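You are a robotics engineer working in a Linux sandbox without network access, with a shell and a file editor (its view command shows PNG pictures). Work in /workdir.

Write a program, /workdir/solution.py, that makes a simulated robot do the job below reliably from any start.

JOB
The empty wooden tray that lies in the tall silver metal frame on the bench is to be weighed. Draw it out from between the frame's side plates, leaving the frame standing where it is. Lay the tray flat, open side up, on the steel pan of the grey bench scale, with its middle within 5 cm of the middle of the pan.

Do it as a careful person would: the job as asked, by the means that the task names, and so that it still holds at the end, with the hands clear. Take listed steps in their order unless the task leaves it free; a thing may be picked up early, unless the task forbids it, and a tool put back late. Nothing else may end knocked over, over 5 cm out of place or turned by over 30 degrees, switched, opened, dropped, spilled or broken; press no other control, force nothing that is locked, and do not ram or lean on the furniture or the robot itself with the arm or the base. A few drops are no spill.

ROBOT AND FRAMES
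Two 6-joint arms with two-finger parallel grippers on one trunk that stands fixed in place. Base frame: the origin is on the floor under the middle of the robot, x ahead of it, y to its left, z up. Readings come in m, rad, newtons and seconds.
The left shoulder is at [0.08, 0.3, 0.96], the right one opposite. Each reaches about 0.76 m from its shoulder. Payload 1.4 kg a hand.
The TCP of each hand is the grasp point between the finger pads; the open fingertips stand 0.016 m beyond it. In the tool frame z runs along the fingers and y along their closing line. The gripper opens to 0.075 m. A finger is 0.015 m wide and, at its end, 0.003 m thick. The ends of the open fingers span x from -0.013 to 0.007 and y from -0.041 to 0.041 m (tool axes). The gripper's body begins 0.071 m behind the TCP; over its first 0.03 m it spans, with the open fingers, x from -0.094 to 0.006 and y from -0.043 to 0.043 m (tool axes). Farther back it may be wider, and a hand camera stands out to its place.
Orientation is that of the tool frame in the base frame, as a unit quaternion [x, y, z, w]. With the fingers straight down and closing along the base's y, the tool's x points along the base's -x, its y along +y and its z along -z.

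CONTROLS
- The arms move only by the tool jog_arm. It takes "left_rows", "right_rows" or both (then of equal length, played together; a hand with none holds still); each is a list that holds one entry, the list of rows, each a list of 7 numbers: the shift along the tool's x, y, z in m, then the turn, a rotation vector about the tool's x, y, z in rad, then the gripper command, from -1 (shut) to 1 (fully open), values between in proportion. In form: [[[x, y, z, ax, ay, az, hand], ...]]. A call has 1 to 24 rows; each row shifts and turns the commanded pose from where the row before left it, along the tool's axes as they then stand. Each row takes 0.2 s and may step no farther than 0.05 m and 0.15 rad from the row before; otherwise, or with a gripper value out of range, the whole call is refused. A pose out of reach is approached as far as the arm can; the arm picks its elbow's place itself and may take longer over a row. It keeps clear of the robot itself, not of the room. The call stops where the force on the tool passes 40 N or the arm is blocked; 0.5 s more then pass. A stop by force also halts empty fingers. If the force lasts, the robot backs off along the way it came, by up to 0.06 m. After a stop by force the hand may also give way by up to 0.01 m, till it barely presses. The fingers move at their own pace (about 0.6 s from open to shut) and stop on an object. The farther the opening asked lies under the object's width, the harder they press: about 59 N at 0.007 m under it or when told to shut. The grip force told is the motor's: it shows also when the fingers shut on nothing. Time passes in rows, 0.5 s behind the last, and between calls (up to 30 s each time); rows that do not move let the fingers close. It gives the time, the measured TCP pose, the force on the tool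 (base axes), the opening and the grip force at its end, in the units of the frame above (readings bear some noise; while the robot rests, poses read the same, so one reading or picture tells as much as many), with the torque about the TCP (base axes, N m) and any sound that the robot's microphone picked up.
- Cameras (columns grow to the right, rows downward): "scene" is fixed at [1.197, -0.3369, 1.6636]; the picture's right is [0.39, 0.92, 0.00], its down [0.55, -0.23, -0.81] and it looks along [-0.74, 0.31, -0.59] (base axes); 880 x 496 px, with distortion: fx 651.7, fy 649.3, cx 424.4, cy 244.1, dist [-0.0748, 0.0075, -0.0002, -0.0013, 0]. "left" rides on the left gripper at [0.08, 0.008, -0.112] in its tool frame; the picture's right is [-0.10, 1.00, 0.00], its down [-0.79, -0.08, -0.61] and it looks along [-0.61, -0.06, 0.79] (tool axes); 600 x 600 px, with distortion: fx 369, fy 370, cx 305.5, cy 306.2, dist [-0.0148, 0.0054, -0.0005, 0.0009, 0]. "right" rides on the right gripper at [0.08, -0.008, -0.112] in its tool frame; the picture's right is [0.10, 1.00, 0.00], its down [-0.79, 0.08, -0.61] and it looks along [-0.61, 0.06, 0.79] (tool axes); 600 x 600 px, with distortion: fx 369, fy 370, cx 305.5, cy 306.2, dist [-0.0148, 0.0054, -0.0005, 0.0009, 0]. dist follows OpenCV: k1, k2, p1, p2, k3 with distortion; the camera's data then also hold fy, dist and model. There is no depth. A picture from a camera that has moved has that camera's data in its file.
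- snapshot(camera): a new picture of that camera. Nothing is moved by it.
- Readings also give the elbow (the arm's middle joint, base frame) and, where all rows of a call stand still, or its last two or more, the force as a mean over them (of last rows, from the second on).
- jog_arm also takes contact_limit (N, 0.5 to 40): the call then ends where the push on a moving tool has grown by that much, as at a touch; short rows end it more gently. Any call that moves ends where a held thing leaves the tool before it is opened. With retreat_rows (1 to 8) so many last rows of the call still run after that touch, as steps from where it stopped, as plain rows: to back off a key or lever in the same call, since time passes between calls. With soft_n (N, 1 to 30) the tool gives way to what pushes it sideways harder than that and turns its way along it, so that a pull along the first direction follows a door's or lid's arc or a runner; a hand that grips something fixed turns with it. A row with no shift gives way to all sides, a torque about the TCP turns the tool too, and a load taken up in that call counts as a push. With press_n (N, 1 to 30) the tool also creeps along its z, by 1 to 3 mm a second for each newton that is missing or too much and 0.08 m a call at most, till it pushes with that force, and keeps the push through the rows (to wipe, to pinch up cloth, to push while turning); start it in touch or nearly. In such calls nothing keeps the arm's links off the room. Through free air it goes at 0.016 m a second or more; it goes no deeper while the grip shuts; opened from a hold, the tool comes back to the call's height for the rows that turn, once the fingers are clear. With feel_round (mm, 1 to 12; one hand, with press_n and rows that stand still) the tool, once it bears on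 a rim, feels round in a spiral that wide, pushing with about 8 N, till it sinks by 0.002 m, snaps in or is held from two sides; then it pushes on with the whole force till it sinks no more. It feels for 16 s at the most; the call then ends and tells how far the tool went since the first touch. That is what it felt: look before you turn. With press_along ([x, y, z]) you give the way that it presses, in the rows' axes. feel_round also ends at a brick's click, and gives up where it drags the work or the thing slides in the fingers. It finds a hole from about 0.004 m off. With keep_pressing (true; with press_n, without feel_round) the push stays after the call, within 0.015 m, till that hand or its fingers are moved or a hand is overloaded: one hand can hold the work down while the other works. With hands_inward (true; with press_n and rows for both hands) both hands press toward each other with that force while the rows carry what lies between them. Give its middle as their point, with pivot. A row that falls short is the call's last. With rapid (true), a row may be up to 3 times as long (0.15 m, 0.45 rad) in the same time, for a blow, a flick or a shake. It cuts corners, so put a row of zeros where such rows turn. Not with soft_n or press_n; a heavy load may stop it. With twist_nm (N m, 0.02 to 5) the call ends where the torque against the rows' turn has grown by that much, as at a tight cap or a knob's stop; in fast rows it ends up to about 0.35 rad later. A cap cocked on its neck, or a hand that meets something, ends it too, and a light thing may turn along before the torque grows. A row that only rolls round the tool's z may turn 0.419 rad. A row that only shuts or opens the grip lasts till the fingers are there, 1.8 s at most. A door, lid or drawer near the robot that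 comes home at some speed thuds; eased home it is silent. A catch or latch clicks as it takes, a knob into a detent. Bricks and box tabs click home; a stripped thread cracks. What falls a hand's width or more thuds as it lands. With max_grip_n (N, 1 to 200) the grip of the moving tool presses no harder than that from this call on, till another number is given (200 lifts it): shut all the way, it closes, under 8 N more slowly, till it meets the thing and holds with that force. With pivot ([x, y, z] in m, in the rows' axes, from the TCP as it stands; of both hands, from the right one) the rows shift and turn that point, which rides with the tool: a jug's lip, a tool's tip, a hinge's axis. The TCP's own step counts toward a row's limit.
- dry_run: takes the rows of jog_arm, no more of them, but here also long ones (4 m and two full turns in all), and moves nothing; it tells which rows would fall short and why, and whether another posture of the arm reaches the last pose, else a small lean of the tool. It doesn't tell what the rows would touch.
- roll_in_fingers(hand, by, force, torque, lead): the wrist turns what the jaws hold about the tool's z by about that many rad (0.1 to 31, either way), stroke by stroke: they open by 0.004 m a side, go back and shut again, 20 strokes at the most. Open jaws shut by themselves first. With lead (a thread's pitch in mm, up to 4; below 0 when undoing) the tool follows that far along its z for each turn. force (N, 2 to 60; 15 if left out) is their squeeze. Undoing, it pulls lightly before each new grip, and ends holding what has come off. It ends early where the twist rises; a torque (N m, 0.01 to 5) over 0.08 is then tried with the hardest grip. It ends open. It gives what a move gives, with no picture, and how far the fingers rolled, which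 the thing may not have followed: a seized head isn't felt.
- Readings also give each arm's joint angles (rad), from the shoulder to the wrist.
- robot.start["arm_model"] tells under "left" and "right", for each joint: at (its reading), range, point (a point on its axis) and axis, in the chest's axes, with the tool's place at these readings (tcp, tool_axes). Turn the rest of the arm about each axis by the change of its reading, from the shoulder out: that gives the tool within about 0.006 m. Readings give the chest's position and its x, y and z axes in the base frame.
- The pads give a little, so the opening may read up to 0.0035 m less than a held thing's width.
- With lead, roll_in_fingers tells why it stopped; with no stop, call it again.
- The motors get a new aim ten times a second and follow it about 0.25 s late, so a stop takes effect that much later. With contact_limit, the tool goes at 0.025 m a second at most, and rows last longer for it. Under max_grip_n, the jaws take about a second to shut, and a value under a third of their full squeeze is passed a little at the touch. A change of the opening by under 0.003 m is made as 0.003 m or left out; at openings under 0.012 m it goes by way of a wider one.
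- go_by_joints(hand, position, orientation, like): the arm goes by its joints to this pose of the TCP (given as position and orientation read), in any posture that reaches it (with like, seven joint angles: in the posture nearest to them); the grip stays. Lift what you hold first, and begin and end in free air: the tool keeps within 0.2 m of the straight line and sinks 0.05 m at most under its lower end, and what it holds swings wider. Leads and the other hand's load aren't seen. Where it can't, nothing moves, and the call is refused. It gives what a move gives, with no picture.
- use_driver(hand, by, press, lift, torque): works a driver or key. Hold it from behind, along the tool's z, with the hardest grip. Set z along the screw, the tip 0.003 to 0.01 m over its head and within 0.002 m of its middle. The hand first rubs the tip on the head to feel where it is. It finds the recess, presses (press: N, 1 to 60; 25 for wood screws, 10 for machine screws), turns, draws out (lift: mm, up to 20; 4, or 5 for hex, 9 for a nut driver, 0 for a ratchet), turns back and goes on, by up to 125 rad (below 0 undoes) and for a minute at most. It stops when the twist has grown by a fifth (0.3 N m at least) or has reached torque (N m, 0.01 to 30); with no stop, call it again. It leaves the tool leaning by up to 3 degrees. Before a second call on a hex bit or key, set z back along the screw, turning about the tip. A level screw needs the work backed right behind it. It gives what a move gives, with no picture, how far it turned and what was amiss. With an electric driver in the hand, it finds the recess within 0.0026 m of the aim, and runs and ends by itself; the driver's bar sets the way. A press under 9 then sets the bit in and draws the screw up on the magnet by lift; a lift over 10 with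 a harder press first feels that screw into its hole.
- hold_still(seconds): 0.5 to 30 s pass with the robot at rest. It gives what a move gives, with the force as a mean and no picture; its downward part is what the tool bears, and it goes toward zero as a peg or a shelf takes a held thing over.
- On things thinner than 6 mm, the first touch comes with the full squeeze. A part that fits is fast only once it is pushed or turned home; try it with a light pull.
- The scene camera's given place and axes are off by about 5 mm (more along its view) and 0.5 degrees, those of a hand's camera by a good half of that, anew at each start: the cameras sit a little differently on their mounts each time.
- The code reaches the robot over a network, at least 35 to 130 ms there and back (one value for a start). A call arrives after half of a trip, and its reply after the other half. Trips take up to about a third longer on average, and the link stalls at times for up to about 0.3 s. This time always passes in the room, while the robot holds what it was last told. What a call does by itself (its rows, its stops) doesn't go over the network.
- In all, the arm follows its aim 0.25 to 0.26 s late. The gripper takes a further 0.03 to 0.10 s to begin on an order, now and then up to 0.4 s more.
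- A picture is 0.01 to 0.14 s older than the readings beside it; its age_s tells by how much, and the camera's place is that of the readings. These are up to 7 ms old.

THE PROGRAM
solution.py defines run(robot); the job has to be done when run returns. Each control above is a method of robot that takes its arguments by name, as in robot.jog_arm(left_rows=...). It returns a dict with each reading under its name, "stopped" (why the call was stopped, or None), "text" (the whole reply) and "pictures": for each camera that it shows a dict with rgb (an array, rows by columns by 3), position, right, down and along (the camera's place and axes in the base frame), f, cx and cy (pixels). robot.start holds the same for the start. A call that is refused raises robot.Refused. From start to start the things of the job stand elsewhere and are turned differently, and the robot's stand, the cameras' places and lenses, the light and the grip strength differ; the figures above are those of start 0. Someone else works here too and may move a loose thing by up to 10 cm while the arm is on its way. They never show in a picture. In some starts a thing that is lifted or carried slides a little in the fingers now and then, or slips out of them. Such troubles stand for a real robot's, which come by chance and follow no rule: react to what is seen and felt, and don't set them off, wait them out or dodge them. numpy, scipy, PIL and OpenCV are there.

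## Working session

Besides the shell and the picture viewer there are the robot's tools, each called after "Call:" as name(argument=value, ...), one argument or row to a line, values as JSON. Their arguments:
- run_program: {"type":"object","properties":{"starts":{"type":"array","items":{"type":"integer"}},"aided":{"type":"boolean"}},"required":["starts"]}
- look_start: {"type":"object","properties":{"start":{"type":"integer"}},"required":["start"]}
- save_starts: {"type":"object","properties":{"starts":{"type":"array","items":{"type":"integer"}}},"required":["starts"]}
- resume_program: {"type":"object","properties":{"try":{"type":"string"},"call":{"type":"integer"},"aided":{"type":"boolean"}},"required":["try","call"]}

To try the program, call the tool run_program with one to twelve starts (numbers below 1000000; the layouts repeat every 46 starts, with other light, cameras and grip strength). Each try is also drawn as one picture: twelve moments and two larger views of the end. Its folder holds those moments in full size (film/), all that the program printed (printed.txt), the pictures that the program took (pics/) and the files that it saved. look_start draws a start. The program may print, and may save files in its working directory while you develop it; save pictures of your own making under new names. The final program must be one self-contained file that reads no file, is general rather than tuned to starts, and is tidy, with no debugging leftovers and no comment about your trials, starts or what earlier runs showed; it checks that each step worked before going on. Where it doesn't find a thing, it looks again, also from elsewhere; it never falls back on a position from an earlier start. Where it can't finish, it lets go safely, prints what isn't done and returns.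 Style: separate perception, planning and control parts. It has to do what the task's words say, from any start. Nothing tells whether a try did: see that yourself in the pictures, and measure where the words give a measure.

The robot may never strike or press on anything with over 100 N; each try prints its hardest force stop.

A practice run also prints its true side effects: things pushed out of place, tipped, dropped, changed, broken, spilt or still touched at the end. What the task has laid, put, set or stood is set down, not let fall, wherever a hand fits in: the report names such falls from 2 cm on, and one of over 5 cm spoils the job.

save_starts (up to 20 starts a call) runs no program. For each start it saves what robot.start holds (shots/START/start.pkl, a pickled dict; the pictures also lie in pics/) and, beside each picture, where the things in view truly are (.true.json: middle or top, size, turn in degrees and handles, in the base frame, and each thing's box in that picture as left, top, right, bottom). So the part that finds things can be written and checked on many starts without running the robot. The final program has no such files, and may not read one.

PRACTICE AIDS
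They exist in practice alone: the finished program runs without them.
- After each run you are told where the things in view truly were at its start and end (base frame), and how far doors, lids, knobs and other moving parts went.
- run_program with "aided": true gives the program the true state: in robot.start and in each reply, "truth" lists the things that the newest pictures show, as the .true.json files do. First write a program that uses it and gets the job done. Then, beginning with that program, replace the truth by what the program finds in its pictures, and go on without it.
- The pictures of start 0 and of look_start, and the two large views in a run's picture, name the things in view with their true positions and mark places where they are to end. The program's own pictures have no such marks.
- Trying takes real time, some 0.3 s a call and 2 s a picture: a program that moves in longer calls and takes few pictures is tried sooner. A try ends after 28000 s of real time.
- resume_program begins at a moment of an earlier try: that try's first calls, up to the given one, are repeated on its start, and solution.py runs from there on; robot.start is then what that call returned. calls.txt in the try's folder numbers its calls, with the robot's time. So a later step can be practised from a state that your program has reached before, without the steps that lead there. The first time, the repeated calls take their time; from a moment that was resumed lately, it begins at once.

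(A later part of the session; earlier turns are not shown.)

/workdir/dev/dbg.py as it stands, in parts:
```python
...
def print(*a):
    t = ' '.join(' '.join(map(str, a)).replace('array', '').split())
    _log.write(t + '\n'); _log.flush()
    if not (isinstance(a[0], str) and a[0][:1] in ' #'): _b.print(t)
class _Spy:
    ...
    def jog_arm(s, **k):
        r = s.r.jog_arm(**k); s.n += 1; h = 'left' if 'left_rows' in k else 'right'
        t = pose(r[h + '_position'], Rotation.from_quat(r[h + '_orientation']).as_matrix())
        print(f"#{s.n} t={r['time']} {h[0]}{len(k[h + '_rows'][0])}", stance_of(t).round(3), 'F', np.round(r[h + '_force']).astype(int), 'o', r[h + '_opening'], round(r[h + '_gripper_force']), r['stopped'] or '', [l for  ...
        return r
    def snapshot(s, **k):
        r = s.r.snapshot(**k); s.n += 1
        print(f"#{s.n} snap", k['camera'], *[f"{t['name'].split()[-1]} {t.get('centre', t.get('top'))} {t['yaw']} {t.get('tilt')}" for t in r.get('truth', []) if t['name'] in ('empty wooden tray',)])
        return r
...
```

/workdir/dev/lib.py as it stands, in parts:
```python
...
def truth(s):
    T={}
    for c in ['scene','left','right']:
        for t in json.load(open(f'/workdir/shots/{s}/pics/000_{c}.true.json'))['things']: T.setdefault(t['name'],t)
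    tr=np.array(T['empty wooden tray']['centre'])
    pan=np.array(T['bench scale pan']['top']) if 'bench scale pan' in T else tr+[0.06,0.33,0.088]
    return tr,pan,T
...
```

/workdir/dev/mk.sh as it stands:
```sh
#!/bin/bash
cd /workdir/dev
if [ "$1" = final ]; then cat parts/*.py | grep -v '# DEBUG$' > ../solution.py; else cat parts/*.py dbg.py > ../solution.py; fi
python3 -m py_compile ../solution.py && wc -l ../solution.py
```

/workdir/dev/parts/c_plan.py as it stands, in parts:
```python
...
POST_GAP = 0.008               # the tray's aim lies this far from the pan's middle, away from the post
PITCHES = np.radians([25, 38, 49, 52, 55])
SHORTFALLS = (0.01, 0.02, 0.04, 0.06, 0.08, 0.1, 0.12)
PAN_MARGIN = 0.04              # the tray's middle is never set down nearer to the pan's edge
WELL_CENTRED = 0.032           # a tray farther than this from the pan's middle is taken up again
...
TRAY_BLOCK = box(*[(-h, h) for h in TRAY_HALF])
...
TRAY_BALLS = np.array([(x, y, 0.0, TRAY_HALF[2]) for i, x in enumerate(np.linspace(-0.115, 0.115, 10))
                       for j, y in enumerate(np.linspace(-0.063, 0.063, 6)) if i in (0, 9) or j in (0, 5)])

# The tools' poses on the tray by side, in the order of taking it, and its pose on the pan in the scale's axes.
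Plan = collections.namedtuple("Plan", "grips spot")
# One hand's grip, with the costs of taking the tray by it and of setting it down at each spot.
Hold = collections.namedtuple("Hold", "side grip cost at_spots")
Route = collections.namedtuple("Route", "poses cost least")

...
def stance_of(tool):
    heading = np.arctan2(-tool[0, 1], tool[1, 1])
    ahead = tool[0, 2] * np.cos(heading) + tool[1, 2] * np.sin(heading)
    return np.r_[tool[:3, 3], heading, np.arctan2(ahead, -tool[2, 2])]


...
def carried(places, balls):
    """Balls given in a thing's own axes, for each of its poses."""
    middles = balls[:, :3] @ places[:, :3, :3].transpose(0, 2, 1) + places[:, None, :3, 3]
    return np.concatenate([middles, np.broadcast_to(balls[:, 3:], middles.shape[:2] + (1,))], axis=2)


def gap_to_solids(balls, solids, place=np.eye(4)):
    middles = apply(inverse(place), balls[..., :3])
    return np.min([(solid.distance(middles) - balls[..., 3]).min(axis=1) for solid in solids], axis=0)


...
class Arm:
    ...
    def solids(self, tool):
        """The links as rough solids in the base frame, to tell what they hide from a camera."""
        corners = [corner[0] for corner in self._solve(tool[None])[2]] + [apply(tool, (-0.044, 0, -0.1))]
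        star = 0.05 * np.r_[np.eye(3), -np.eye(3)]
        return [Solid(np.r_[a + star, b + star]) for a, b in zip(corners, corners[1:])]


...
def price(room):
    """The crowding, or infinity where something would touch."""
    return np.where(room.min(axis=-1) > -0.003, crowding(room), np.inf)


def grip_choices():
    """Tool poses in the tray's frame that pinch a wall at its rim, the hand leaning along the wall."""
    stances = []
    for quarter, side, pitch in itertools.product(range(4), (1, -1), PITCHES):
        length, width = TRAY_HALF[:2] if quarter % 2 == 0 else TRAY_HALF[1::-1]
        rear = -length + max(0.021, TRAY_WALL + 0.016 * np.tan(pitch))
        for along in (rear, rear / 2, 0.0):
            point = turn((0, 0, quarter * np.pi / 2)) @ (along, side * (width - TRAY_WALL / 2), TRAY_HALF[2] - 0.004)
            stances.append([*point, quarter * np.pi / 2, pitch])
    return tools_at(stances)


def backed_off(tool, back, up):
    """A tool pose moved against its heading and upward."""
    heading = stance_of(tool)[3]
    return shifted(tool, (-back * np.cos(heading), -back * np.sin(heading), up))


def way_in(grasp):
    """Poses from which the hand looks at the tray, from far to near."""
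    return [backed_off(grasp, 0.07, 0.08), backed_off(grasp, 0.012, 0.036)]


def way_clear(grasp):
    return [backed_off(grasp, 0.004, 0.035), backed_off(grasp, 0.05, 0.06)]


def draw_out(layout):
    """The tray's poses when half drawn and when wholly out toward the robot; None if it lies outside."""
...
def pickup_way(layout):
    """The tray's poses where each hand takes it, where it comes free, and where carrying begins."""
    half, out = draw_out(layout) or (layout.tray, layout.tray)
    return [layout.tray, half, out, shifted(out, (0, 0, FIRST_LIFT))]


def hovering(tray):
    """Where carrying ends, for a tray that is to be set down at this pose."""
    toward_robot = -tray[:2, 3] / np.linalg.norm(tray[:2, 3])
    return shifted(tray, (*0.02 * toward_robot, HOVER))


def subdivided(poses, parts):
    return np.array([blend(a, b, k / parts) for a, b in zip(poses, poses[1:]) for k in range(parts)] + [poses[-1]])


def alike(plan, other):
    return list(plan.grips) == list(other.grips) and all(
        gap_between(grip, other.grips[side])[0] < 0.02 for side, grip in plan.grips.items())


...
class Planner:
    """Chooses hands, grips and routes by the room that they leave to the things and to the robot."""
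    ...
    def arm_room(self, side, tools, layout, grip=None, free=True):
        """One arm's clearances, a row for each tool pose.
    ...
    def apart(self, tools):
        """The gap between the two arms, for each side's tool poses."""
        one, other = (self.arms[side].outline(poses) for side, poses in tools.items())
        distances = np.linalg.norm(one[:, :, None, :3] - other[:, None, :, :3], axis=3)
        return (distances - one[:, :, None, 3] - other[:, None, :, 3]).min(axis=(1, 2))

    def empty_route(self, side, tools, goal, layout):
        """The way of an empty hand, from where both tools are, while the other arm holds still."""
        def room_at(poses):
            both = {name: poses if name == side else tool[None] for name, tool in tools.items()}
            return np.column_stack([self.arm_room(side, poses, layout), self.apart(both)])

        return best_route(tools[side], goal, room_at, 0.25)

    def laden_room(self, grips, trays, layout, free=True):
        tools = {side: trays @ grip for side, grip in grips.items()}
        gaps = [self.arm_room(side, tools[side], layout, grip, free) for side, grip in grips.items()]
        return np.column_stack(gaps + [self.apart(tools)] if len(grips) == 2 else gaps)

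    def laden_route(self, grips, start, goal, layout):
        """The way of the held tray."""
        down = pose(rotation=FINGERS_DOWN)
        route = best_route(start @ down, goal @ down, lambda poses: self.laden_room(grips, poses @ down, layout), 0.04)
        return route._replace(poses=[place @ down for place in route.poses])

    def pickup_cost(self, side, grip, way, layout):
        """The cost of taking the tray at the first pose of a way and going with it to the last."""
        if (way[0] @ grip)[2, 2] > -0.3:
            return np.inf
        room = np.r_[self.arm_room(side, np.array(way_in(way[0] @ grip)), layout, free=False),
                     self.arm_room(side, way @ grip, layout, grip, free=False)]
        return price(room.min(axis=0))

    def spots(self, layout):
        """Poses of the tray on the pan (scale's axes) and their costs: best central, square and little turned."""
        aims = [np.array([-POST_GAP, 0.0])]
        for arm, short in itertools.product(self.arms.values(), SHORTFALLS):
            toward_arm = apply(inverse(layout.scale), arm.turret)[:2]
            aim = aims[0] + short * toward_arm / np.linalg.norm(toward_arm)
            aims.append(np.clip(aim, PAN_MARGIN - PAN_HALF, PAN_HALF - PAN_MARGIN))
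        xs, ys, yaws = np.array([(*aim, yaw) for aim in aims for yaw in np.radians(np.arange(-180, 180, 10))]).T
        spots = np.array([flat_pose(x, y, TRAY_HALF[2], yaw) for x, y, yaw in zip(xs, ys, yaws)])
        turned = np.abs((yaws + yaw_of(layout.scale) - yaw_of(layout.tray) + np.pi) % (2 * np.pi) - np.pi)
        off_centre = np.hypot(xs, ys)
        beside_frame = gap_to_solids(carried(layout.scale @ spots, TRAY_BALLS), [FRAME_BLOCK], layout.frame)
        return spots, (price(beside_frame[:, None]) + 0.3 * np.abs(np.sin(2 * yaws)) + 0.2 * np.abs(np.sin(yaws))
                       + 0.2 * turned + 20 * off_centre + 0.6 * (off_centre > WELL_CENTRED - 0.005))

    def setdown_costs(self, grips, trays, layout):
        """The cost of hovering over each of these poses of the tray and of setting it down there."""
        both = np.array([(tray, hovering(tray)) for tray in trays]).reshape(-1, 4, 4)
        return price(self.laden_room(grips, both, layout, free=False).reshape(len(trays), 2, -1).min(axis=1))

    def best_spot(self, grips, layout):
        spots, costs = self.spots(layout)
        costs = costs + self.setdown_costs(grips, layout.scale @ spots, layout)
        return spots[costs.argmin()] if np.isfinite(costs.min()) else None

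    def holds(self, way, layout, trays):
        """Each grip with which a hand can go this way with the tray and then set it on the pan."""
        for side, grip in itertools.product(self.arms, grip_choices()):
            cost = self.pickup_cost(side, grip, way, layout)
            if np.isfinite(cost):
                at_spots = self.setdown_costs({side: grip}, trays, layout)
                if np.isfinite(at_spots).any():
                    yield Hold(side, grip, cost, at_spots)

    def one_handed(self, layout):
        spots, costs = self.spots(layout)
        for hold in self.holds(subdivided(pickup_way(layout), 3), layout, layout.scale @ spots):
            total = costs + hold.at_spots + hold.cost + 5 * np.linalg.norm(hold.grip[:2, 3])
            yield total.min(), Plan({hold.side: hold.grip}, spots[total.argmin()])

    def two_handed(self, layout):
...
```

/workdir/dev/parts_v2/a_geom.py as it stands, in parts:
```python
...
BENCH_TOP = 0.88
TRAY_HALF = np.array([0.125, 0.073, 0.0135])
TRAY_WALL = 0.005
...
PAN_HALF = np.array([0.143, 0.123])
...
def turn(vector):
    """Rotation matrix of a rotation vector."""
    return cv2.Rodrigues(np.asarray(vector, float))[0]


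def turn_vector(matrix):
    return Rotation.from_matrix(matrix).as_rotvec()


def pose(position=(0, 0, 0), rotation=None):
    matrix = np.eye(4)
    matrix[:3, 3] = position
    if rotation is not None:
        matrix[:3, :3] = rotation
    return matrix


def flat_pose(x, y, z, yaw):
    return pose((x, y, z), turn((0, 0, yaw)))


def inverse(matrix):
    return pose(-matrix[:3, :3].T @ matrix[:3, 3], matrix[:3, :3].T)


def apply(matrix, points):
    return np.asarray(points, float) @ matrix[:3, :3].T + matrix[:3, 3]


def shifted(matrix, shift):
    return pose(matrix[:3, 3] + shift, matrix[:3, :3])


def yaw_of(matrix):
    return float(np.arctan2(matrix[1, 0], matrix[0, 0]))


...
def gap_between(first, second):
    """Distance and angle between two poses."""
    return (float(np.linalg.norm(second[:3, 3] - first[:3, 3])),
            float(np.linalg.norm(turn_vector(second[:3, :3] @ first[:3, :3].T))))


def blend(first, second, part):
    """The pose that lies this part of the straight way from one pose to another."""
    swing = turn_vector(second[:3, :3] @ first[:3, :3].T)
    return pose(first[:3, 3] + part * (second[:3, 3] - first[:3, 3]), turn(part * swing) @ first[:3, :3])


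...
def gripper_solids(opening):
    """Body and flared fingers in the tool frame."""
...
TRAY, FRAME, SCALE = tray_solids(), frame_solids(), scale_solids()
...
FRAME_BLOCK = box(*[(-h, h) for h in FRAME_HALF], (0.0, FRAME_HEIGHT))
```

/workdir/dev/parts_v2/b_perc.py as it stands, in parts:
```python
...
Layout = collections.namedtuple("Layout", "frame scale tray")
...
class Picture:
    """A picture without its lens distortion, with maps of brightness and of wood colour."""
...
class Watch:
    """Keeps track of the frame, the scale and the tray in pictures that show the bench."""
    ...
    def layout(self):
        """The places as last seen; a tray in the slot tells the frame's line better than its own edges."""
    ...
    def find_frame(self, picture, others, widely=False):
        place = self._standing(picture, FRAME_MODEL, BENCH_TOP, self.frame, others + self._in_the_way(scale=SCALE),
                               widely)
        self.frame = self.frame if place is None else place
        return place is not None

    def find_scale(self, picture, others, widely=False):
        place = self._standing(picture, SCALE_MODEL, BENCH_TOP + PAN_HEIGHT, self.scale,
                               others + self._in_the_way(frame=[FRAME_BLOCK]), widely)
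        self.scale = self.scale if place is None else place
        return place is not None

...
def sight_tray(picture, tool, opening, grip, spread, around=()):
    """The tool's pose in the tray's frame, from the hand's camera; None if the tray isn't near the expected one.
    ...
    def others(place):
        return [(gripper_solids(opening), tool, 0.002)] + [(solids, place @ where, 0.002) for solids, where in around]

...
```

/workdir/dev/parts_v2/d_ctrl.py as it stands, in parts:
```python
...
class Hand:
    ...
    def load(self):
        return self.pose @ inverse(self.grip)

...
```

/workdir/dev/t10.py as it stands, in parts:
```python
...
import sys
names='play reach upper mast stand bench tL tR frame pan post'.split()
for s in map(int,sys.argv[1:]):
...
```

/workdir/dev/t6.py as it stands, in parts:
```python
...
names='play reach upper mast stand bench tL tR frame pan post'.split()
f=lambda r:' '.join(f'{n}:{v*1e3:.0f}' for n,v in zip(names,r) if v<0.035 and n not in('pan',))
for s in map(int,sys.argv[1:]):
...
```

```bash
cd /workdir/dev; python3 - <<'E'
s=open('parts/c_plan.py').read()
s=s.replace('''SHORTFALLS = (0.01, 0.02, 0.04, 0.06, 0.08, 0.1, 0.12)''','''SHORTFALLS = (0.015, 0.04, 0.07, 0.1, 0.13, 0.16, 0.2, 0.25)''')
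s=s.replace('''# The tools' poses on the tray by side, in the order of taking it, and its pose on the pan in the scale's axes.
Plan = collections.namedtuple("Plan", "grips spot")
# One hand's grip, with the costs of taking the tray by it and of setting it down at each spot.
Hold = collections.namedtuple("Hold", "side grip cost at_spots")
''','''# One hand's pose on the tray, with the costs of hovering over each spot and of setting the tray down there.
Hold = collections.namedtuple("Hold", "side grip over onto")
''')
s=s.replace('''        for along in (rear, rear / 2, 0.0):
            point = turn((0, 0, quarter * np.pi / 2)) @ (along, side * (width - TRAY_WALL / 2), TRAY_HALF[2] - 0.004)
''','''        height = TRAY_HALF[2] - PINCH_DEPTH + 0.016 * np.cos(pitch) + 0.007 * np.sin(pitch)
        for along in (rear, rear / 2, 0.0):
            point = turn((0, 0, quarter * np.pi / 2)) @ (along, side * (width - TRAY_WALL / 2), height)
''')
s=s.replace('''PITCHES =''','''PINCH_DEPTH = 0.019            # the fingertips reach this far under the rim
PITCHES =''')
s=s.replace('''    return [backed_off(grasp, 0.004, 0.035), backed_off(grasp, 0.05, 0.06)]''','''    return backed_off(grasp, 0.004, 0.045)''')
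s=s.replace('''def alike(plan, other):
    return list(plan.grips) == list(other.grips) and all(
        gap_between(grip, other.grips[side])[0] < 0.02 for side, grip in plan.grips.items())
''','''def alike(grips, others):
    return list(grips) == list(others) and all(gap_between(grips[side], others[side])[0] < 0.02 for side in grips)


class Spots:
    """Poses of the tray at the pan, on it or short of it, with their costs: best central, square and little turned."""

    def __init__(self, layout, turrets):
        middle = np.array([-POST_GAP, 0.0])
        ways = [way / np.linalg.norm(way) for way in apply(inverse(layout.scale), turrets)[:, :2]]
        aims = [middle] + [middle + short * way for way in ways for short in SHORTFALLS]
        xs, ys, yaws = np.array([(*aim, yaw) for aim in aims for yaw in np.radians(np.arange(-180, 180, 10))]).T
        self.places = layout.scale @ np.array([flat_pose(x, y, TRAY_HALF[2], yaw) for x, y, yaw in zip(xs, ys, yaws)])
        self.hovers = np.array([hovering(place) for place in self.places])
        self.central = np.hypot(xs, ys) < WELL_CENTRED - 0.005
        self.on_pan = (np.abs(np.c_[xs, ys]) < PAN_HALF - PAN_MARGIN).all(axis=1)
        turned = np.abs((yaws + yaw_of(layout.scale) - yaw_of(layout.tray) + np.pi) % (2 * np.pi) - np.pi)
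        beside_frame = gap_to_solids(carried(self.places, TRAY_BALLS), [FRAME_BLOCK], layout.frame)
        self.costs = (price(beside_frame[:, None]) + 0.3 * np.abs(np.sin(2 * yaws)) + 0.2 * np.abs(np.sin(yaws))
                      + 0.2 * turned + 20 * np.hypot(xs, ys) + 0.6 * ~self.central)

    def costs_for(self, holds):
        """One hand sets the tray down on the pan; two do so in its middle, or one leaves the rest to the other."""
        if len(holds) == 1:
            return np.where(self.on_pan, self.costs + holds[0].over + holds[0].onto, np.inf)
        alone = self.costs_for([self.finisher(holds)]).min()
        return self.costs + sum(hold.over for hold in holds) + np.where(
            self.central, sum(hold.onto for hold in holds), alone)

    def finisher(self, holds):
        return min(holds, key=lambda hold: self.costs_for([hold]).min())
''')
i=s.index('    def spots(self, layout):')
s=s[:i]+'''    def spots(self, layout):
        return Spots(layout, [arm.turret for arm in self.arms.values()])

    def hold(self, side, grip, spots, layout):
        over, onto = (price(self.arm_room(side, places @ grip, layout, grip, free=False))
                      for places in (spots.hovers, spots.places))
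        return Hold(side, grip, over, np.maximum(onto - np.minimum(over, 100), 0))

    def holds(self, way, spots, layout):
        """Each hold with which a hand can go this way with the tray, and the cost of that."""
        costs = [(self.pickup_cost(side, grip, way, layout), side, grip)
                 for side, grip in itertools.product(self.arms, grip_choices())]
        return [(cost, self.hold(side, grip, spots, layout)) for cost, side, grip in costs if np.isfinite(cost)]

    def best_spot(self, holds, spots):
        """The cost and the number of the best spot for these holds."""
        costs = spots.costs_for(holds)
        likely = np.argsort(costs)[:40]
        costs = costs[likely]
        if len(holds) == 2 and np.isfinite(costs[0]):
            costs += price(self.apart({hold.side: spots.hovers[likely] @ hold.grip for hold in holds})[:, None])
        return costs.min(), likely[costs.argmin()]

    def landing(self, grips, layout):
        """Where the hands are to bring the held tray, and the side that lets go there first, if one does."""
        spots = self.spots(layout)
        holds = [self.hold(side, grip, spots, layout) for side, grip in grips.items()]
        cost, best = self.best_spot(holds, spots)
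        leaving = [hold.side for hold in holds if hold is not spots.finisher(holds) and not spots.central[best]]
        return (spots.places[best], leaving) if np.isfinite(cost) else None

    def one_handed(self, way, spots, layout):
        return [(cost, [hold]) for cost, hold in self.holds(subdivided(way, 3), spots, layout)]

    def two_handed(self, way, spots, layout):
        """Pairs of holds of which the first draws the tray half out and the second then joins in."""
        shared, pairs = subdivided(way[1:], 3), []
        for (cost, first), (more, second) in itertools.product(self.holds(subdivided(way, 3), spots, layout),
                                                               self.holds(shared, spots, layout)):
            if first.side != second.side:
                gaps = self.apart({first.side: np.r_[shared[[0, 0]], shared] @ first.grip,
                                   second.side: np.r_[way_in(shared[0] @ second.grip), shared @ second.grip]})
                pairs.append((cost + more + price(gaps.min(keepdims=True)), [first, second]))
        return [(cost, holds) for cost, holds in pairs if np.isfinite(cost)]

    def choose(self, layout, shunned=()):
        """The best grips by side, in the order of taking the tray, or None; those like the shunned ones come last.

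        A tray that comes out of the frame may pass over the floor, so both hands carry it if they can.
        """
        way, spots = pickup_way(layout), self.spots(layout)
        for kind in [self.two_handed, self.one_handed] if draw_out(layout) else [self.one_handed]:
            options = []
            for cost, holds in kind(way, spots, layout):
                grips = {hold.side: hold.grip for hold in holds}
                spot_cost, best = self.best_spot(holds, spots)
                lever = np.linalg.norm(np.mean([hold.grip[:2, 3] for hold in holds], axis=0))
                options.append((cost + spot_cost + 5 * lever + sum(alike(grips, old) for old in shunned), grips, best))
            tried, routed = [], []
            for cost, grips, best in sorted(options, key=lambda option: option[0]):
                if np.isfinite(cost) and len(routed) < 3 and len(tried) < 8 and not any(alike(grips, old) for old in tried):
                    tried.append(grips)
                    route = self.laden_route(grips, way[-1], spots.hovers[best], layout)
                    print("   option", round(cost, 2), round(route.cost, 2), round(route.least, 3), [(side, stance_of(grip).round(2)) for side, grip in grips.items()], apply(inverse(layout.scale), spots.places[best][:3, 3]).round(3), round(yaw_of(spots.places[best]), 2))  # DEBUG
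                    if route.least > -0.003:
                        routed.append((cost + route.cost, grips))
            if routed:
                return min(routed, key=lambda option: option[0])[1]
        return None
'''
open('parts/c_plan.py','w').write(s)
E
cat > t5.py <<'E'
from vis import *
import sys,builtins
names='play reach upper mast stand bench tL tR frame pan post'.split()
verbose='-v' in sys.argv; args=[a for a in sys.argv[1:] if a!='-v']
import vis
if not verbose: vis.print=lambda *a:None
for s in (map(int,args) if args else range(34)):
    tr,pan,_=L.truth(s); P=Planner(L.load(s))
    lay=Layout(pose([*tr[:2],.88]),pose(pan),pose(tr+[0,0,.0005]))
    t0=time.time(); G=P.choose(lay); dt=time.time()-t0
    if G is None: print(s,tr,'NONE'); continue
    nm=[side[0]+'.'+n for side in G for n in names]+['apart']
    way=pickup_way(lay)
    r1=P.laden_room(G,subdivided(way[1:],4),lay,False).min(0)
    down,leaving=P.landing(G,lay); goal=hovering(down); spot=inverse(lay.scale)@down
    R=P.laden_route(G,way[-1],goal,lay)
    f=lambda r:' '.join(f'{n}:{v*1e3:.0f}' for n,v in zip(nm,r) if v<0.02 and n[2:] not in('bench',) and not(n[2:]=='frame' and v>.012))
    r3=P.laden_room(G,subdivided([way[-1]]+R.poses,8),lay).min(0)
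    fin=''
    if leaving:
        G1={k:v for k,v in G.items() if k not in leaving}; d1=inverse(lay.scale)@P.landing(G1,lay._replace(tray=goal))[0]; fin=f'{leaving[0][0]} off, then {(d1[:2,3]*1e3).round()} {np.degrees(yaw_of(d1)):.0f}'
    print(s,tr[:2],*[f"{side[0]}({g[0]*100:.0f},{g[1]*100:.0f} h{np.degrees(g[3]):.0f} p{np.degrees(g[4]):.0f})" for side,X in G.items() for g in [stance_of(X)]],'yaw',round(np.degrees(yaw_of(spot))),(spot[:2,3]*1e3).round(),fin,'| pull',f(r1),'| route %.2f'%R.cost,f(r3),'%.0fs'%dt,flush=True)
E
export OMP_NUM_THREADS=1 OPENBLAS_NUM_THREADS=1; (timeout 560 python3 t5.py 0 1 2 3 4 5 6 7 8 9 10 11 12 > o1.txt &  timeout 560 python3 t5.py 15 16 18 19 20 22 23 24 26 30 31 32 > o2.txt; wait); cat o1.txt o2.txt
```

```text
0 [0.507 0.07 ] r(-12,-5 h90 p52) l(-5,7 h-0 p38) yaw 0 [-102. -130.] r off, then [-8.  0.] 0 | pull  | route 0.64  16s
1 [ 0.63  -0.241] r(-10,-7 h-0 p52) l(-12,5 h-90 p49) yaw 10 [-22.   5.]  | pull  | route 0.83  12s
2 [ 0.518 -0.03 ] r(-10,-7 h-0 p52) l(-5,7 h-0 p25) yaw 20 [-54. -53.] r off, then [-8.  0.] 0 | pull  | route 0.66  15s
3 [0.481 0.02 ] r(-12,-5 h90 p52) l(-5,7 h-0 p38) yaw 0 [-67. -80.] r off, then [-8.  0.] 0 | pull  | route 0.74  14s
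4 [0.517 0.07 ] l(-10,7 h-0 p49) r(-12,-5 h90 p52) yaw 0 [-103. -129.] r off, then [-8.  0.] 0 | pull  | route 0.78 r.reach:19 14s
5 [ 0.58  -0.275] r(-10,7 h-0 p49) yaw 20 [-8.  0.]  | pull r.upper:18 | route 0.66 r.reach:15 r.upper:18 4s
6 [0.498 0.02 ] r(-12,-5 h90 p49) l(-5,7 h-0 p38) yaw 0 [ -87. -103.] r off, then [-8.  0.] 0 | pull  | route 0.57  15s
7 [ 0.614 -0.13 ] r(-10,-7 h-0 p52) l(0,7 h-0 p49) yaw 10 [-62. -44.] r off, then [-8.  0.] 0 | pull  | route 0.59  14s
8 [ 0.555 -0.18 ] l(-10,7 h-0 p49) r(0,-7 h-0 p55) yaw 0 [-62. -44.] r off, then [-8.  0.] 0 | pull  | route 0.65  13s
9 [ 0.675 -0.13 ] r(-10,-7 h-0 p55) l(-12,5 h-90 p49) yaw 20 [-88. -60.] r off, then [-8.  0.] 50 | pull  | route 0.56  14s
10 [ 0.46 -0.08] r(-10,-7 h-0 p52) l(-12,5 h-90 p38) yaw 10 [-18. -12.]  | pull  | route 1.01 r.reach:19 l.play:12 15s
11 [ 0.479 -0.13 ] r(-10,-7 h-0 p49) l(-5,7 h-0 p25) yaw 10 [-8.  0.]  | pull r.upper:5 r.tR:12 | route 0.90 r.upper:13 14s
12 [ 0.587 -0.13 ] r(-10,-7 h-0 p55) l(-5,7 h-0 p38) yaw 20 [-19. -10.]  | pull  | route 0.74 r.reach:7 14s
15 [ 0.605 -0.18 ] r(-10,-7 h-0 p55) l(0,7 h-0 p49) yaw 10 [-20.  -9.]  | pull r.upper:11 | route 0.83 r.upper:11 14s
16 [ 0.63  -0.034] r(-10,-7 h-0 p55) l(0,7 h-0 p52) yaw 20 [-102.  -89.] r off, then [-8.  0.] 10 | pull  | route 0.53  15s
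18 [ 0.546 -0.03 ] r(-10,-7 h-0 p52) l(0,7 h-0 p49) yaw 20 [-75. -74.] r off, then [-8.  0.] 0 | pull  | route 0.57  15s
19 [0.494 0.12 ] r(-12,-5 h90 p52) l(-5,7 h-0 p25) yaw 0 [-118. -167.] r off, then [-8.  0.] 10 | pull  | route 1.62 r.reach:16 r.frame:-6 l.frame:-6 14s
20 [ 0.537 -0.03 ] r(-10,-7 h-0 p55) l(-5,7 h-0 p25) yaw 20 [-55. -52.] r off, then [-8.  0.] 0 | pull  | route 0.61  15s
22 [ 0.521 -0.08 ] r(-10,-7 h-0 p55) l(-5,7 h-0 p25) yaw 20 [-18. -11.]  | pull  | route 0.65 r.reach:18 15s
23 [ 0.68  -0.276] r(-10,-7 h-0 p55) yaw 10 [-21.  -7.]  | pull  | route 0.67 r.reach:19 5s
24 [ 0.665 -0.18 ] r(-10,-7 h-0 p52) l(-12,5 h-90 p49) yaw 20 [-66. -39.] r off, then [-8.  0.] 50 | pull  | route 0.58  12s
26 [ 0.463 -0.08 ] r(-10,-7 h-0 p52) l(-12,5 h-90 p38) yaw 20 [-8.  0.]  | pull  | route 0.96  15s
30 [ 0.467 -0.23 ] l(-10,7 h-0 p52) yaw 0 [-8.  0.]  | pull l.tR:11 | route 0.95 l.tR:10 7s
31 [ 0.544 -0.13 ] r(-10,-7 h-0 p52) l(-5,7 h-0 p25) yaw 20 [-19. -10.]  | pull r.upper:7 r.tR:17 | route 0.72 r.upper:7 r.tR:17 14s
32 [ 0.658 -0.03 ] l(-10,7 h-0 p49) r(-12,-5 h90 p52) yaw 0 [-156. -135.] r off, then [-8.  0.] 0 | pull  | route 0.50  14s
```

```bash
cd /workdir/dev; python3 - <<'E'
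s=open('parts/c_plan.py').read()
s=s.replace('''        ways = [way / np.linalg.norm(way) for way in apply(inverse(layout.scale), turrets)[:, :2]]
        aims = [middle] + [middle + short * way for way in ways for short in SHORTFALLS]
''','''        ways = apply(inverse(layout.scale), [*turrets, np.mean(turrets, axis=0)])[:, :2]
        aims = [middle] + [middle + short * way / np.linalg.norm(way) for way in ways for short in SHORTFALLS]
''')
s=s.replace("price(beside_frame[:, None])","price(beside_frame[:, None] - 0.02)")
open('parts/c_plan.py','w').write(s)
E
cat > parts/d_ctrl.py <<'E'


# ======================================================================================
# Control
# ======================================================================================

BRISK, CAREFUL, SLOW = 0.03, 0.02, 0.01        # m for each row
SHUT, HALF_OPEN = -1.0, -0.1
MOST_ROWS = 24
STAR = 0.03 * np.r_[np.eye(3), -np.eye(3)]     # points round a tool; the wider, the more its turn is trusted


class Setback(Exception):
    """A step did not do what it was meant to do."""


class Slip(Setback):
    """The tray, at about this place, has left the fingers that had these grips."""

    def __init__(self, place, grips):
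        super().__init__(f"the tray slipped out of the {' and the '.join(grips)} hand")
        self.place, self.grips = place, grips


class Drive:
    """Plays rows on one arm, or on both together, and keeps the newest readings."""

    def __init__(self, robot):
        self.robot, self.reading = robot, robot.start

    def play(self, rows):
        for first in range(0, max(map(len, rows.values())), MOST_ROWS):
            try:
                self.reading = self.robot.jog_arm(**{f"{side}_rows": [own[first:first + MOST_ROWS]]
                                                     for side, own in rows.items()})
            except self.robot.Refused as refusal:
                raise Setback(f"a move was refused ({refusal})") from refusal
            if self.reading["stopped"]:
                raise Setback(f"a move {self.reading['stopped']}")


class Mover:
    """Something with a `pose` in the room that its `hands` move as one body."""

    def play(self, rows):
        self.drive.play(rows)

    def step_to(self, goal, pace):
        """One straight move by what lies between the present pose and the goal."""
        here = self.pose
        mounts = {hand: inverse(here) @ hand.pose for hand in self.hands}
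        distance, angle = np.max([gap_between(here @ mount, goal @ mount) for mount in mounts.values()], axis=0)
        count = int(max(distance / pace, angle / (4 * pace))) + 1
        way = subdivided([here, goal], count)
        self.play({hand.side: hand.rows_through(way @ mount) for hand, mount in mounts.items()})

    def move_to(self, goal, pace):
        """A straight move, and a second one for what the soft joints left undone."""
        self.step_to(goal, pace)
        distance, angle = gap_between(self.pose, goal)
        if distance > 0.003 or angle > 0.02:
            self.step_to(goal, pace)

    def set_fingers(self, value):
        for hand in self.hands:
            hand.fingers = value
        self.drive.play({hand.side: hand.rows_through([hand.pose] * 5) for hand in self.hands})


class Hand(Mover):
    """One tool, allowing for what its readings are off by."""

    def __init__(self, drive, side):
        self.drive, self.side, self.hands = drive, side, [self]
        self.fingers = HALF_OPEN
        self.offset, self.twist = np.zeros(3), np.eye(3)

    @property
    def read_pose(self):
        reading = self.drive.reading
        return pose(reading[f"{self.side}_position"], Rotation.from_quat(reading[f"{self.side}_orientation"]).as_matrix())

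    @property
    def pose(self):
        """The best estimate of where the tool truly is."""
        read = self.read_pose
        return pose(read[:3, 3] + self.offset, self.twist @ read[:3, :3])

    @property
    def opening(self):
        return self.drive.reading[f"{self.side}_opening"]

    def is_seen_at(self, tool):
        read = self.read_pose
        self.offset, self.twist = tool[:3, 3] - read[:3, 3], tool[:3, :3] @ read[:3, :3].T

    def forget_sighting(self):
        self.offset, self.twist = np.zeros(3), np.eye(3)

    def rows_through(self, tools):
        reads = [pose(tool[:3, 3] - self.offset, self.twist.T @ tool[:3, :3]) for tool in tools]
        changes = [inverse(one) @ other for one, other in zip(reads, reads[1:])]
        return [[*map(float, np.r_[change[:3, 3], turn_vector(change[:3, :3])]), self.fingers] for change in changes]

    def pinch(self):
        """Shut the fingers; tells whether they hold something as thick as the tray's wall."""
        self.set_fingers(SHUT)
        return 0.001 < self.opening < TRAY_WALL + 0.002


class Load(Mover):
    """The tray while one hand or both hold it; `grips` are their poses on it by side."""

    def __init__(self, drive, all_hands):
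        self.drive, self.all_hands, self.grips = drive, all_hands, {}

    @property
    def hands(self):
        return [self.all_hands[side] for side in self.grips]

    @property
    def pose(self):
        """The tray's pose that suits all hands best."""
        own = np.concatenate([apply(grip, STAR) for grip in self.grips.values()])
        now = np.concatenate([apply(hand.pose, STAR) for hand in self.hands])
        rotation = Rotation.align_vectors(now - now.mean(axis=0), own - own.mean(axis=0))[0].as_matrix()
        return pose(now.mean(axis=0) - rotation @ own.mean(axis=0), rotation)

    @property
    def height(self):
        return np.mean([hand.pose[2, 3] for hand in self.hands])

    def check(self):
        """Raise a Slip if fingers have closed on nothing."""
        empty = [hand.side for hand in self.hands if hand.opening < 0.001]
        if empty:
            raise Slip(self.pose, {side: self.grips.pop(side) for side in empty})

    def play(self, rows):
        try:
            self.drive.play(rows)
        finally:
            self.check()

    def lower_until_borne(self, depth):
        """Go down in short steps till the hands no longer follow, then ease off again."""
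        step, heights = 0.007, [self.height]
        while heights[0] - heights[-1] < depth:
            self.step_to(shifted(self.pose, (0, 0, -step)), step / 2)
            heights.append(self.height)
            if len(heights) > 3 and heights[-4] - heights[-1] < step:
                print("   borne", ((heights[0] - np.array(heights)) * 1e3).round(1))  # DEBUG
                pressed = step * (len(heights) - 1) - (heights[0] - heights[-1])
                self.step_to(shifted(self.pose, (0, 0, pressed - step / 2)), step)
                return
        raise Setback("nothing took the tray's weight")

    def release(self):
        self.set_fingers(HALF_OPEN)
        self.grips = {}
E
cat > parts/e_job.py <<'E'


# ======================================================================================
# The job
# ======================================================================================

ATTEMPTS = 6
FAR_SPREAD, NEAR_SPREAD = (0.012, 0.05), (0.004, 0.02)
MOVED = 0.025                  # a thing that is seen this far from its place has been moved
OFF_COURSE = 0.025             # an arm that ends a move this far from its aim was held up


class Job:
    """Look, take the tray, draw it out, carry it, lay it down, and look again till it lies right."""

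    def __init__(self, robot):
        self.robot, drive = robot, Drive(robot)
        self.watch, self.planner = Watch(), Planner(robot.start)
        self.hands = {side: Hand(drive, side) for side in self.planner.arms}
        self.load = Load(drive, self.hands)
        self.shunned = []

    # ---- looking ----

    @property
    def layout(self):
        return self.watch.layout._replace(tray=self.load.pose) if self.load.grips else self.watch.layout

    def picture(self, camera="scene"):
        return Picture(self.robot.snapshot(camera=camera)["pictures"][camera])

    def in_view(self):
        """The robot's own parts, and a held tray, as things that hide others."""
        parts = [([TRAY_BLOCK], self.load.pose, 0.008)] if self.load.grips else []
        for side, hand in self.hands.items():
            parts += [(gripper_solids(hand.opening), hand.pose, 0.008),
                      (self.planner.arms[side].solids(hand.read_pose), np.eye(4), 0.0)]
        return parts

    def survey(self):
        if not self.watch.survey(self.picture(), self.in_view()):
            raise Setback("the frame, the scale or the tray is not to be found")
        return self.layout

    def align(self, hand, layout, spread):
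        """Correct the hand's place by its camera's view of the tray; tells whether that showed."""
        to_tray = inverse(layout.tray)
        around = [(FRAME, to_tray @ layout.frame)] + [(gripper_solids(0.0), grip) for grip in self.load.grips.values()]
        seen = sight_tray(self.picture(hand.side), hand.read_pose, hand.opening, to_tray @ hand.pose, spread, around)
        if seen is not None:
            hand.is_seen_at(layout.tray @ seen)
        return seen is not None

    def scale_has_moved(self, scale):
        self.watch.find_scale(self.picture(), self.in_view())
        return gap_between(scale, self.layout.scale)[0] > MOVED

    # ---- moving an empty hand ----

    def travel(self, hand, goal):
        """Follow a planned route; where the arm is held up, plan anew from there."""
        for _ in range(3):
            tools = {side: other.pose for side, other in self.hands.items()}
            route = self.planner.empty_route(hand.side, tools, goal, self.layout)
            print("   route", round(route.least, 3))  # DEBUG
            for waypoint in route.poses:
                hand.step_to(waypoint, BRISK)
                if gap_between(hand.pose, waypoint)[0] > OFF_COURSE:
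                    break
            else:
                return
        raise Setback(f"the {hand.side} arm is held up on its way")

    def rest(self, hand):
        hand.forget_sighting()
        if gap_between(hand.pose, self.planner.arms[hand.side].rest)[0] > OFF_COURSE:
            self.travel(hand, self.planner.arms[hand.side].rest)

    def leave(self, hand):
        """Open one hand and lift it off the tray's wall."""
        self.load.grips.pop(hand.side, None)
        hand.set_fingers(HALF_OPEN)
        hand.move_to(way_clear(hand.pose), SLOW)

    # ---- the steps ----

    def approach(self, hand, grip, layout):
        self.travel(hand, way_in(layout.tray @ grip)[0])
        if not self.load.grips and max(gap_between(old, new)[0] for old, new in zip(layout, self.survey())) > MOVED:
            raise Setback("things have been moved")
        if not self.align(hand, layout, FAR_SPREAD):
            raise Setback("the hand's camera does not show the tray where it was expected")

    def take(self, hand, grip, layout):
        """Bring the fingers over the wall by sight and pinch it."""
        grasp = layout.tray @ grip
        hand.move_to(way_in(grasp)[1], CAREFUL)
        if not self.align(hand, layout, NEAR_SPREAD):
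            raise Setback("the tray is no longer in front of the fingers")
        for _ in range(3):
            hand.move_to(grasp, SLOW)
            self.align(hand, layout, NEAR_SPREAD)
            distance, angle = gap_between(hand.pose, grasp)
            if distance < 0.0045 and angle < 0.03:
                break
        if not hand.pinch():
            raise Setback("the fingers did not close on the tray's wall alone")
        self.load.grips[hand.side] = inverse(layout.tray) @ hand.pose

    def draw(self, goal):
        """Pull the tray straight along the slot, making sure that the frame stays; else push it back."""
        start, goal, frame = self.load.pose, shifted(goal, (0, 0, 0.003)), self.watch.frame
        length = gap_between(start, goal)[0]
        try:
            for drawn in np.linspace(min(0.03, length), length, int(length / 0.06) + 2):
                self.load.step_to(blend(start, goal, drawn / length), SLOW)
                self.watch.find_frame(self.picture(), self.in_view())
                print("   frame moved", ((self.watch.frame - frame)[:2, 3] * 1e3).round(1))  # DEBUG
                if np.linalg.norm((self.watch.frame - frame)[:2, 3]) > 0.015:
                    raise Setback("the frame came along with the tray")
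            self.load.move_to(goal, SLOW)
            if gap_between(self.load.pose, goal)[0] > 0.01:
                raise Setback("the tray does not come out far enough")
        except Slip:
            raise
        except Setback:
            self.load.move_to(start, SLOW)
            raise

    def carry(self):
        """Bring the tray over the pan, wherever that is by then; gives its place on the pan."""
        for _ in range(6):
            layout = self.layout
            landing = self.planner.landing(self.load.grips, layout)
            if landing is None:
                raise Setback("the pan is out of reach")
            place, leaving = landing
            route = self.planner.laden_route(self.load.grips, layout.tray, hovering(place), layout)
            print("   landing", place[:3, 3].round(3), round(yaw_of(place), 2), leaving, round(route.least, 3))  # DEBUG
            for waypoint in route.poses:
                self.load.step_to(waypoint, CAREFUL)
                print("   load", self.load.pose[:3, 3].round(3), np.degrees(turn_vector(self.load.pose[:3, :3])).round(1), "aim", waypoint[:3, 3].round(3))  # DEBUG
                if self.scale_has_moved(layout.scale) or gap_between(self.load.pose, waypoint)[0] > 2 * OFF_COURSE:
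                    break
            else:
                if not leaving:
                    return self.layout.scale @ inverse(layout.scale) @ place
                self.leave(self.hands[leaving[0]])
                self.rest(self.hands[leaving[0]])
        raise Setback("the tray does not get over the pan")

    def bring_down(self, place):
        """From hovering to just over the place where the tray is to lie."""
        self.load.step_to(hovering(place), SLOW)
        self.load.step_to(shifted(place, (0, 0, 0.018)), SLOW)

    def let_go(self, hands):
        """Open the fingers, but only once something bears what they hold, and take the hands away."""
        if self.load.grips:
            self.load.lower_until_borne(self.load.pose[2, 3] - BENCH_TOP + 0.015)
            self.watch.tray = self.load.pose
            self.load.release()
        for hand in hands:
            if gap_between(hand.pose, self.planner.arms[hand.side].rest)[0] > OFF_COURSE:
                self.leave(hand)
        for hand in hands:
            self.rest(hand)

    def transfer(self, layout):
        grips = self.planner.choose(layout, self.shunned)
        if grips is None:
            raise Setback("neither hand can take the tray and bring it to the pan")
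        print("   plan", [(side, stance_of(grip).round(3)) for side, grip in grips.items()])  # DEBUG
        _, half, out, lifted = pickup_way(layout)
        try:
            for side, grip in grips.items():
                if self.load.grips:
                    self.draw(half)
                    layout = layout._replace(tray=self.load.pose)
                self.approach(self.hands[side], grip, layout)
                self.take(self.hands[side], grip, layout)
            if draw_out(layout):
                self.draw(out)
            self.load.move_to(lifted, SLOW)
            self.bring_down(self.carry())
        except Slip as slip:
            self.watch.tray = slip.place
            raise
        except Setback:
            self.shunned.append(grips)
            raise
        finally:
            self.let_go([self.hands[side] for side in grips])

    def do(self):
        """Gives None when the tray lies on the pan, else what is amiss."""
        self.watch.survey(Picture(self.robot.start["pictures"]["scene"]), self.in_view())
        for hand in self.hands.values():
            hand.step_to(shifted(hand.pose, (-0.01, 0, max(0.0, 0.98 - hand.pose[2, 3]))), BRISK)
            self.rest(hand)
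        for _ in range(ATTEMPTS):
            try:
                layout = self.survey()
                x, y, z = apply(inverse(layout.scale), layout.tray[:3, 3])
                print("   tray from pan", round(x, 3), round(y, 3), round(z, 3))  # DEBUG
                if np.hypot(x, y) < WELL_CENTRED and z > 0:
                    return None
                self.transfer(layout)
            except Setback as setback:
                print(f"Setback: {setback}.")
        return "the tray does not lie on the middle of the pan"


def run(robot):
    amiss = Job(robot).do()
    print("Done: the tray lies on the pan." if amiss is None else f"Not done: {amiss}.")
E
python3 - <<'E'
s=open('/workdir/dev/dbg.py').read()
a=s.index("        r = s.r.jog_arm"); b=s.index("        return r\n    def snapshot")
s=s[:a]+'''        r = s.r.jog_arm(**k); s.n += 1; out = []
        for h in ('left', 'right'):
            if h + '_rows' in k:
                t = pose(r[h + '_position'], Rotation.from_quat(r[h + '_orientation']).as_matrix())
                out += [f"{h[0]}{len(k[h + '_rows'][0])}", stance_of(t).round(3), 'F', np.round(r[h + '_force']).astype(int), 'o', r[h + '_opening'], round(r[h + '_gripper_force'])]
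        print(f"#{s.n} t={r['time']}", *out, r['stopped'] or '', [l for l in r['text'].split('\\n') if 'sound' in l or 'heard' in l or 'short' in l or 'clear of' in l] or '')
'''+s[b:]
open('/workdir/dev/dbg.py','w').write(s)
E
./mk.sh
```

```text
1393 ../solution.py
```

Call:
run_program(
  starts=[2],
  aided=true,
)

```text
start 2: the program ran to its end; ended at 148 s after 91 calls; force stops 0; side effects: none; picture: runs/018_start2/film.png
truly, at the start (base frame, m): empty wooden tray middle [0.518, -0.03, 0.897], turned -90.0 degrees; bench scale pan top [0.574, 0.3, 0.98], turned -90.0 degrees; bench scale tare button middle [0.382, 0.24, 0.932], slid to -0.0 (shut 0.0, open 0.002); brass cartridge middle [0.58, -0.31, 0.893], turned 3.0 degrees; bench scale middle [0.551, 0.3, 1.054], turned -90.0 degrees; right bench drawer middle [0.549, -0.2, 0.752], slid to 0.0 (shut 0.0, open 0.36); brass cartridge middle [0.602, -0.31, 0.893], turned 3.0 degrees; brass cartridge middle [0.623, -0.31, 0.893], turned 3.0 degrees; brass cartridge middle [0.645, -0.31, 0.893], turned 3.0 degrees; brass cartridge middle [0.602, -0.51, 0.893], turned 3.0 degrees; brass cartridge middle [0.58, -0.51, 0.893], turned 3.0 degrees; brass cartridge middle [0.666, -0.31, 0.893], turned 3.0 degrees; part-filled wooden tray middle [0.688, -0.31, 0.893], turned -90.0 degrees; brass cartridge middle [0.645, -0.51, 0.893], turned 3.0 degrees; brass cartridge middle [0.623, -0.51, 0.893], turned 3.0 degrees; brass cartridge middle [0.71, -0.31, 0.893], turned 3.0 degrees
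truly, at the end (base frame, m): empty wooden tray middle [0.576, 0.308, 0.993], turned -89.0 degrees; bench scale pan top [0.574, 0.3, 0.98], turned -90.0 degrees; bench scale tare button middle [0.382, 0.24, 0.932], slid to -0.0 (shut 0.0, open 0.002); brass cartridge middle [0.58, -0.51, 0.893], turned 3.0 degrees; brass cartridge middle [0.602, -0.51, 0.893], turned 3.0 degrees; brass cartridge middle [0.623, -0.51, 0.893], turned 3.0 degrees; brass cartridge middle [0.58, -0.31, 0.893], turned 3.0 degrees; bench scale middle [0.551, 0.3, 1.054], turned -90.0 degrees; brass cartridge middle [0.645, -0.51, 0.893], turned 3.0 degrees
truly, parts that move: bench scale tare button slides from 0 (shut) to 2 (open) mm: -0 at the start, -0 to -0 on the way, -0 at the end; right bench drawer slides from 0 (shut) to 360 (open) mm: 0 at the start, 0 to 0 on the way, 0 at the end
Done: the tray lies on the pan.
```

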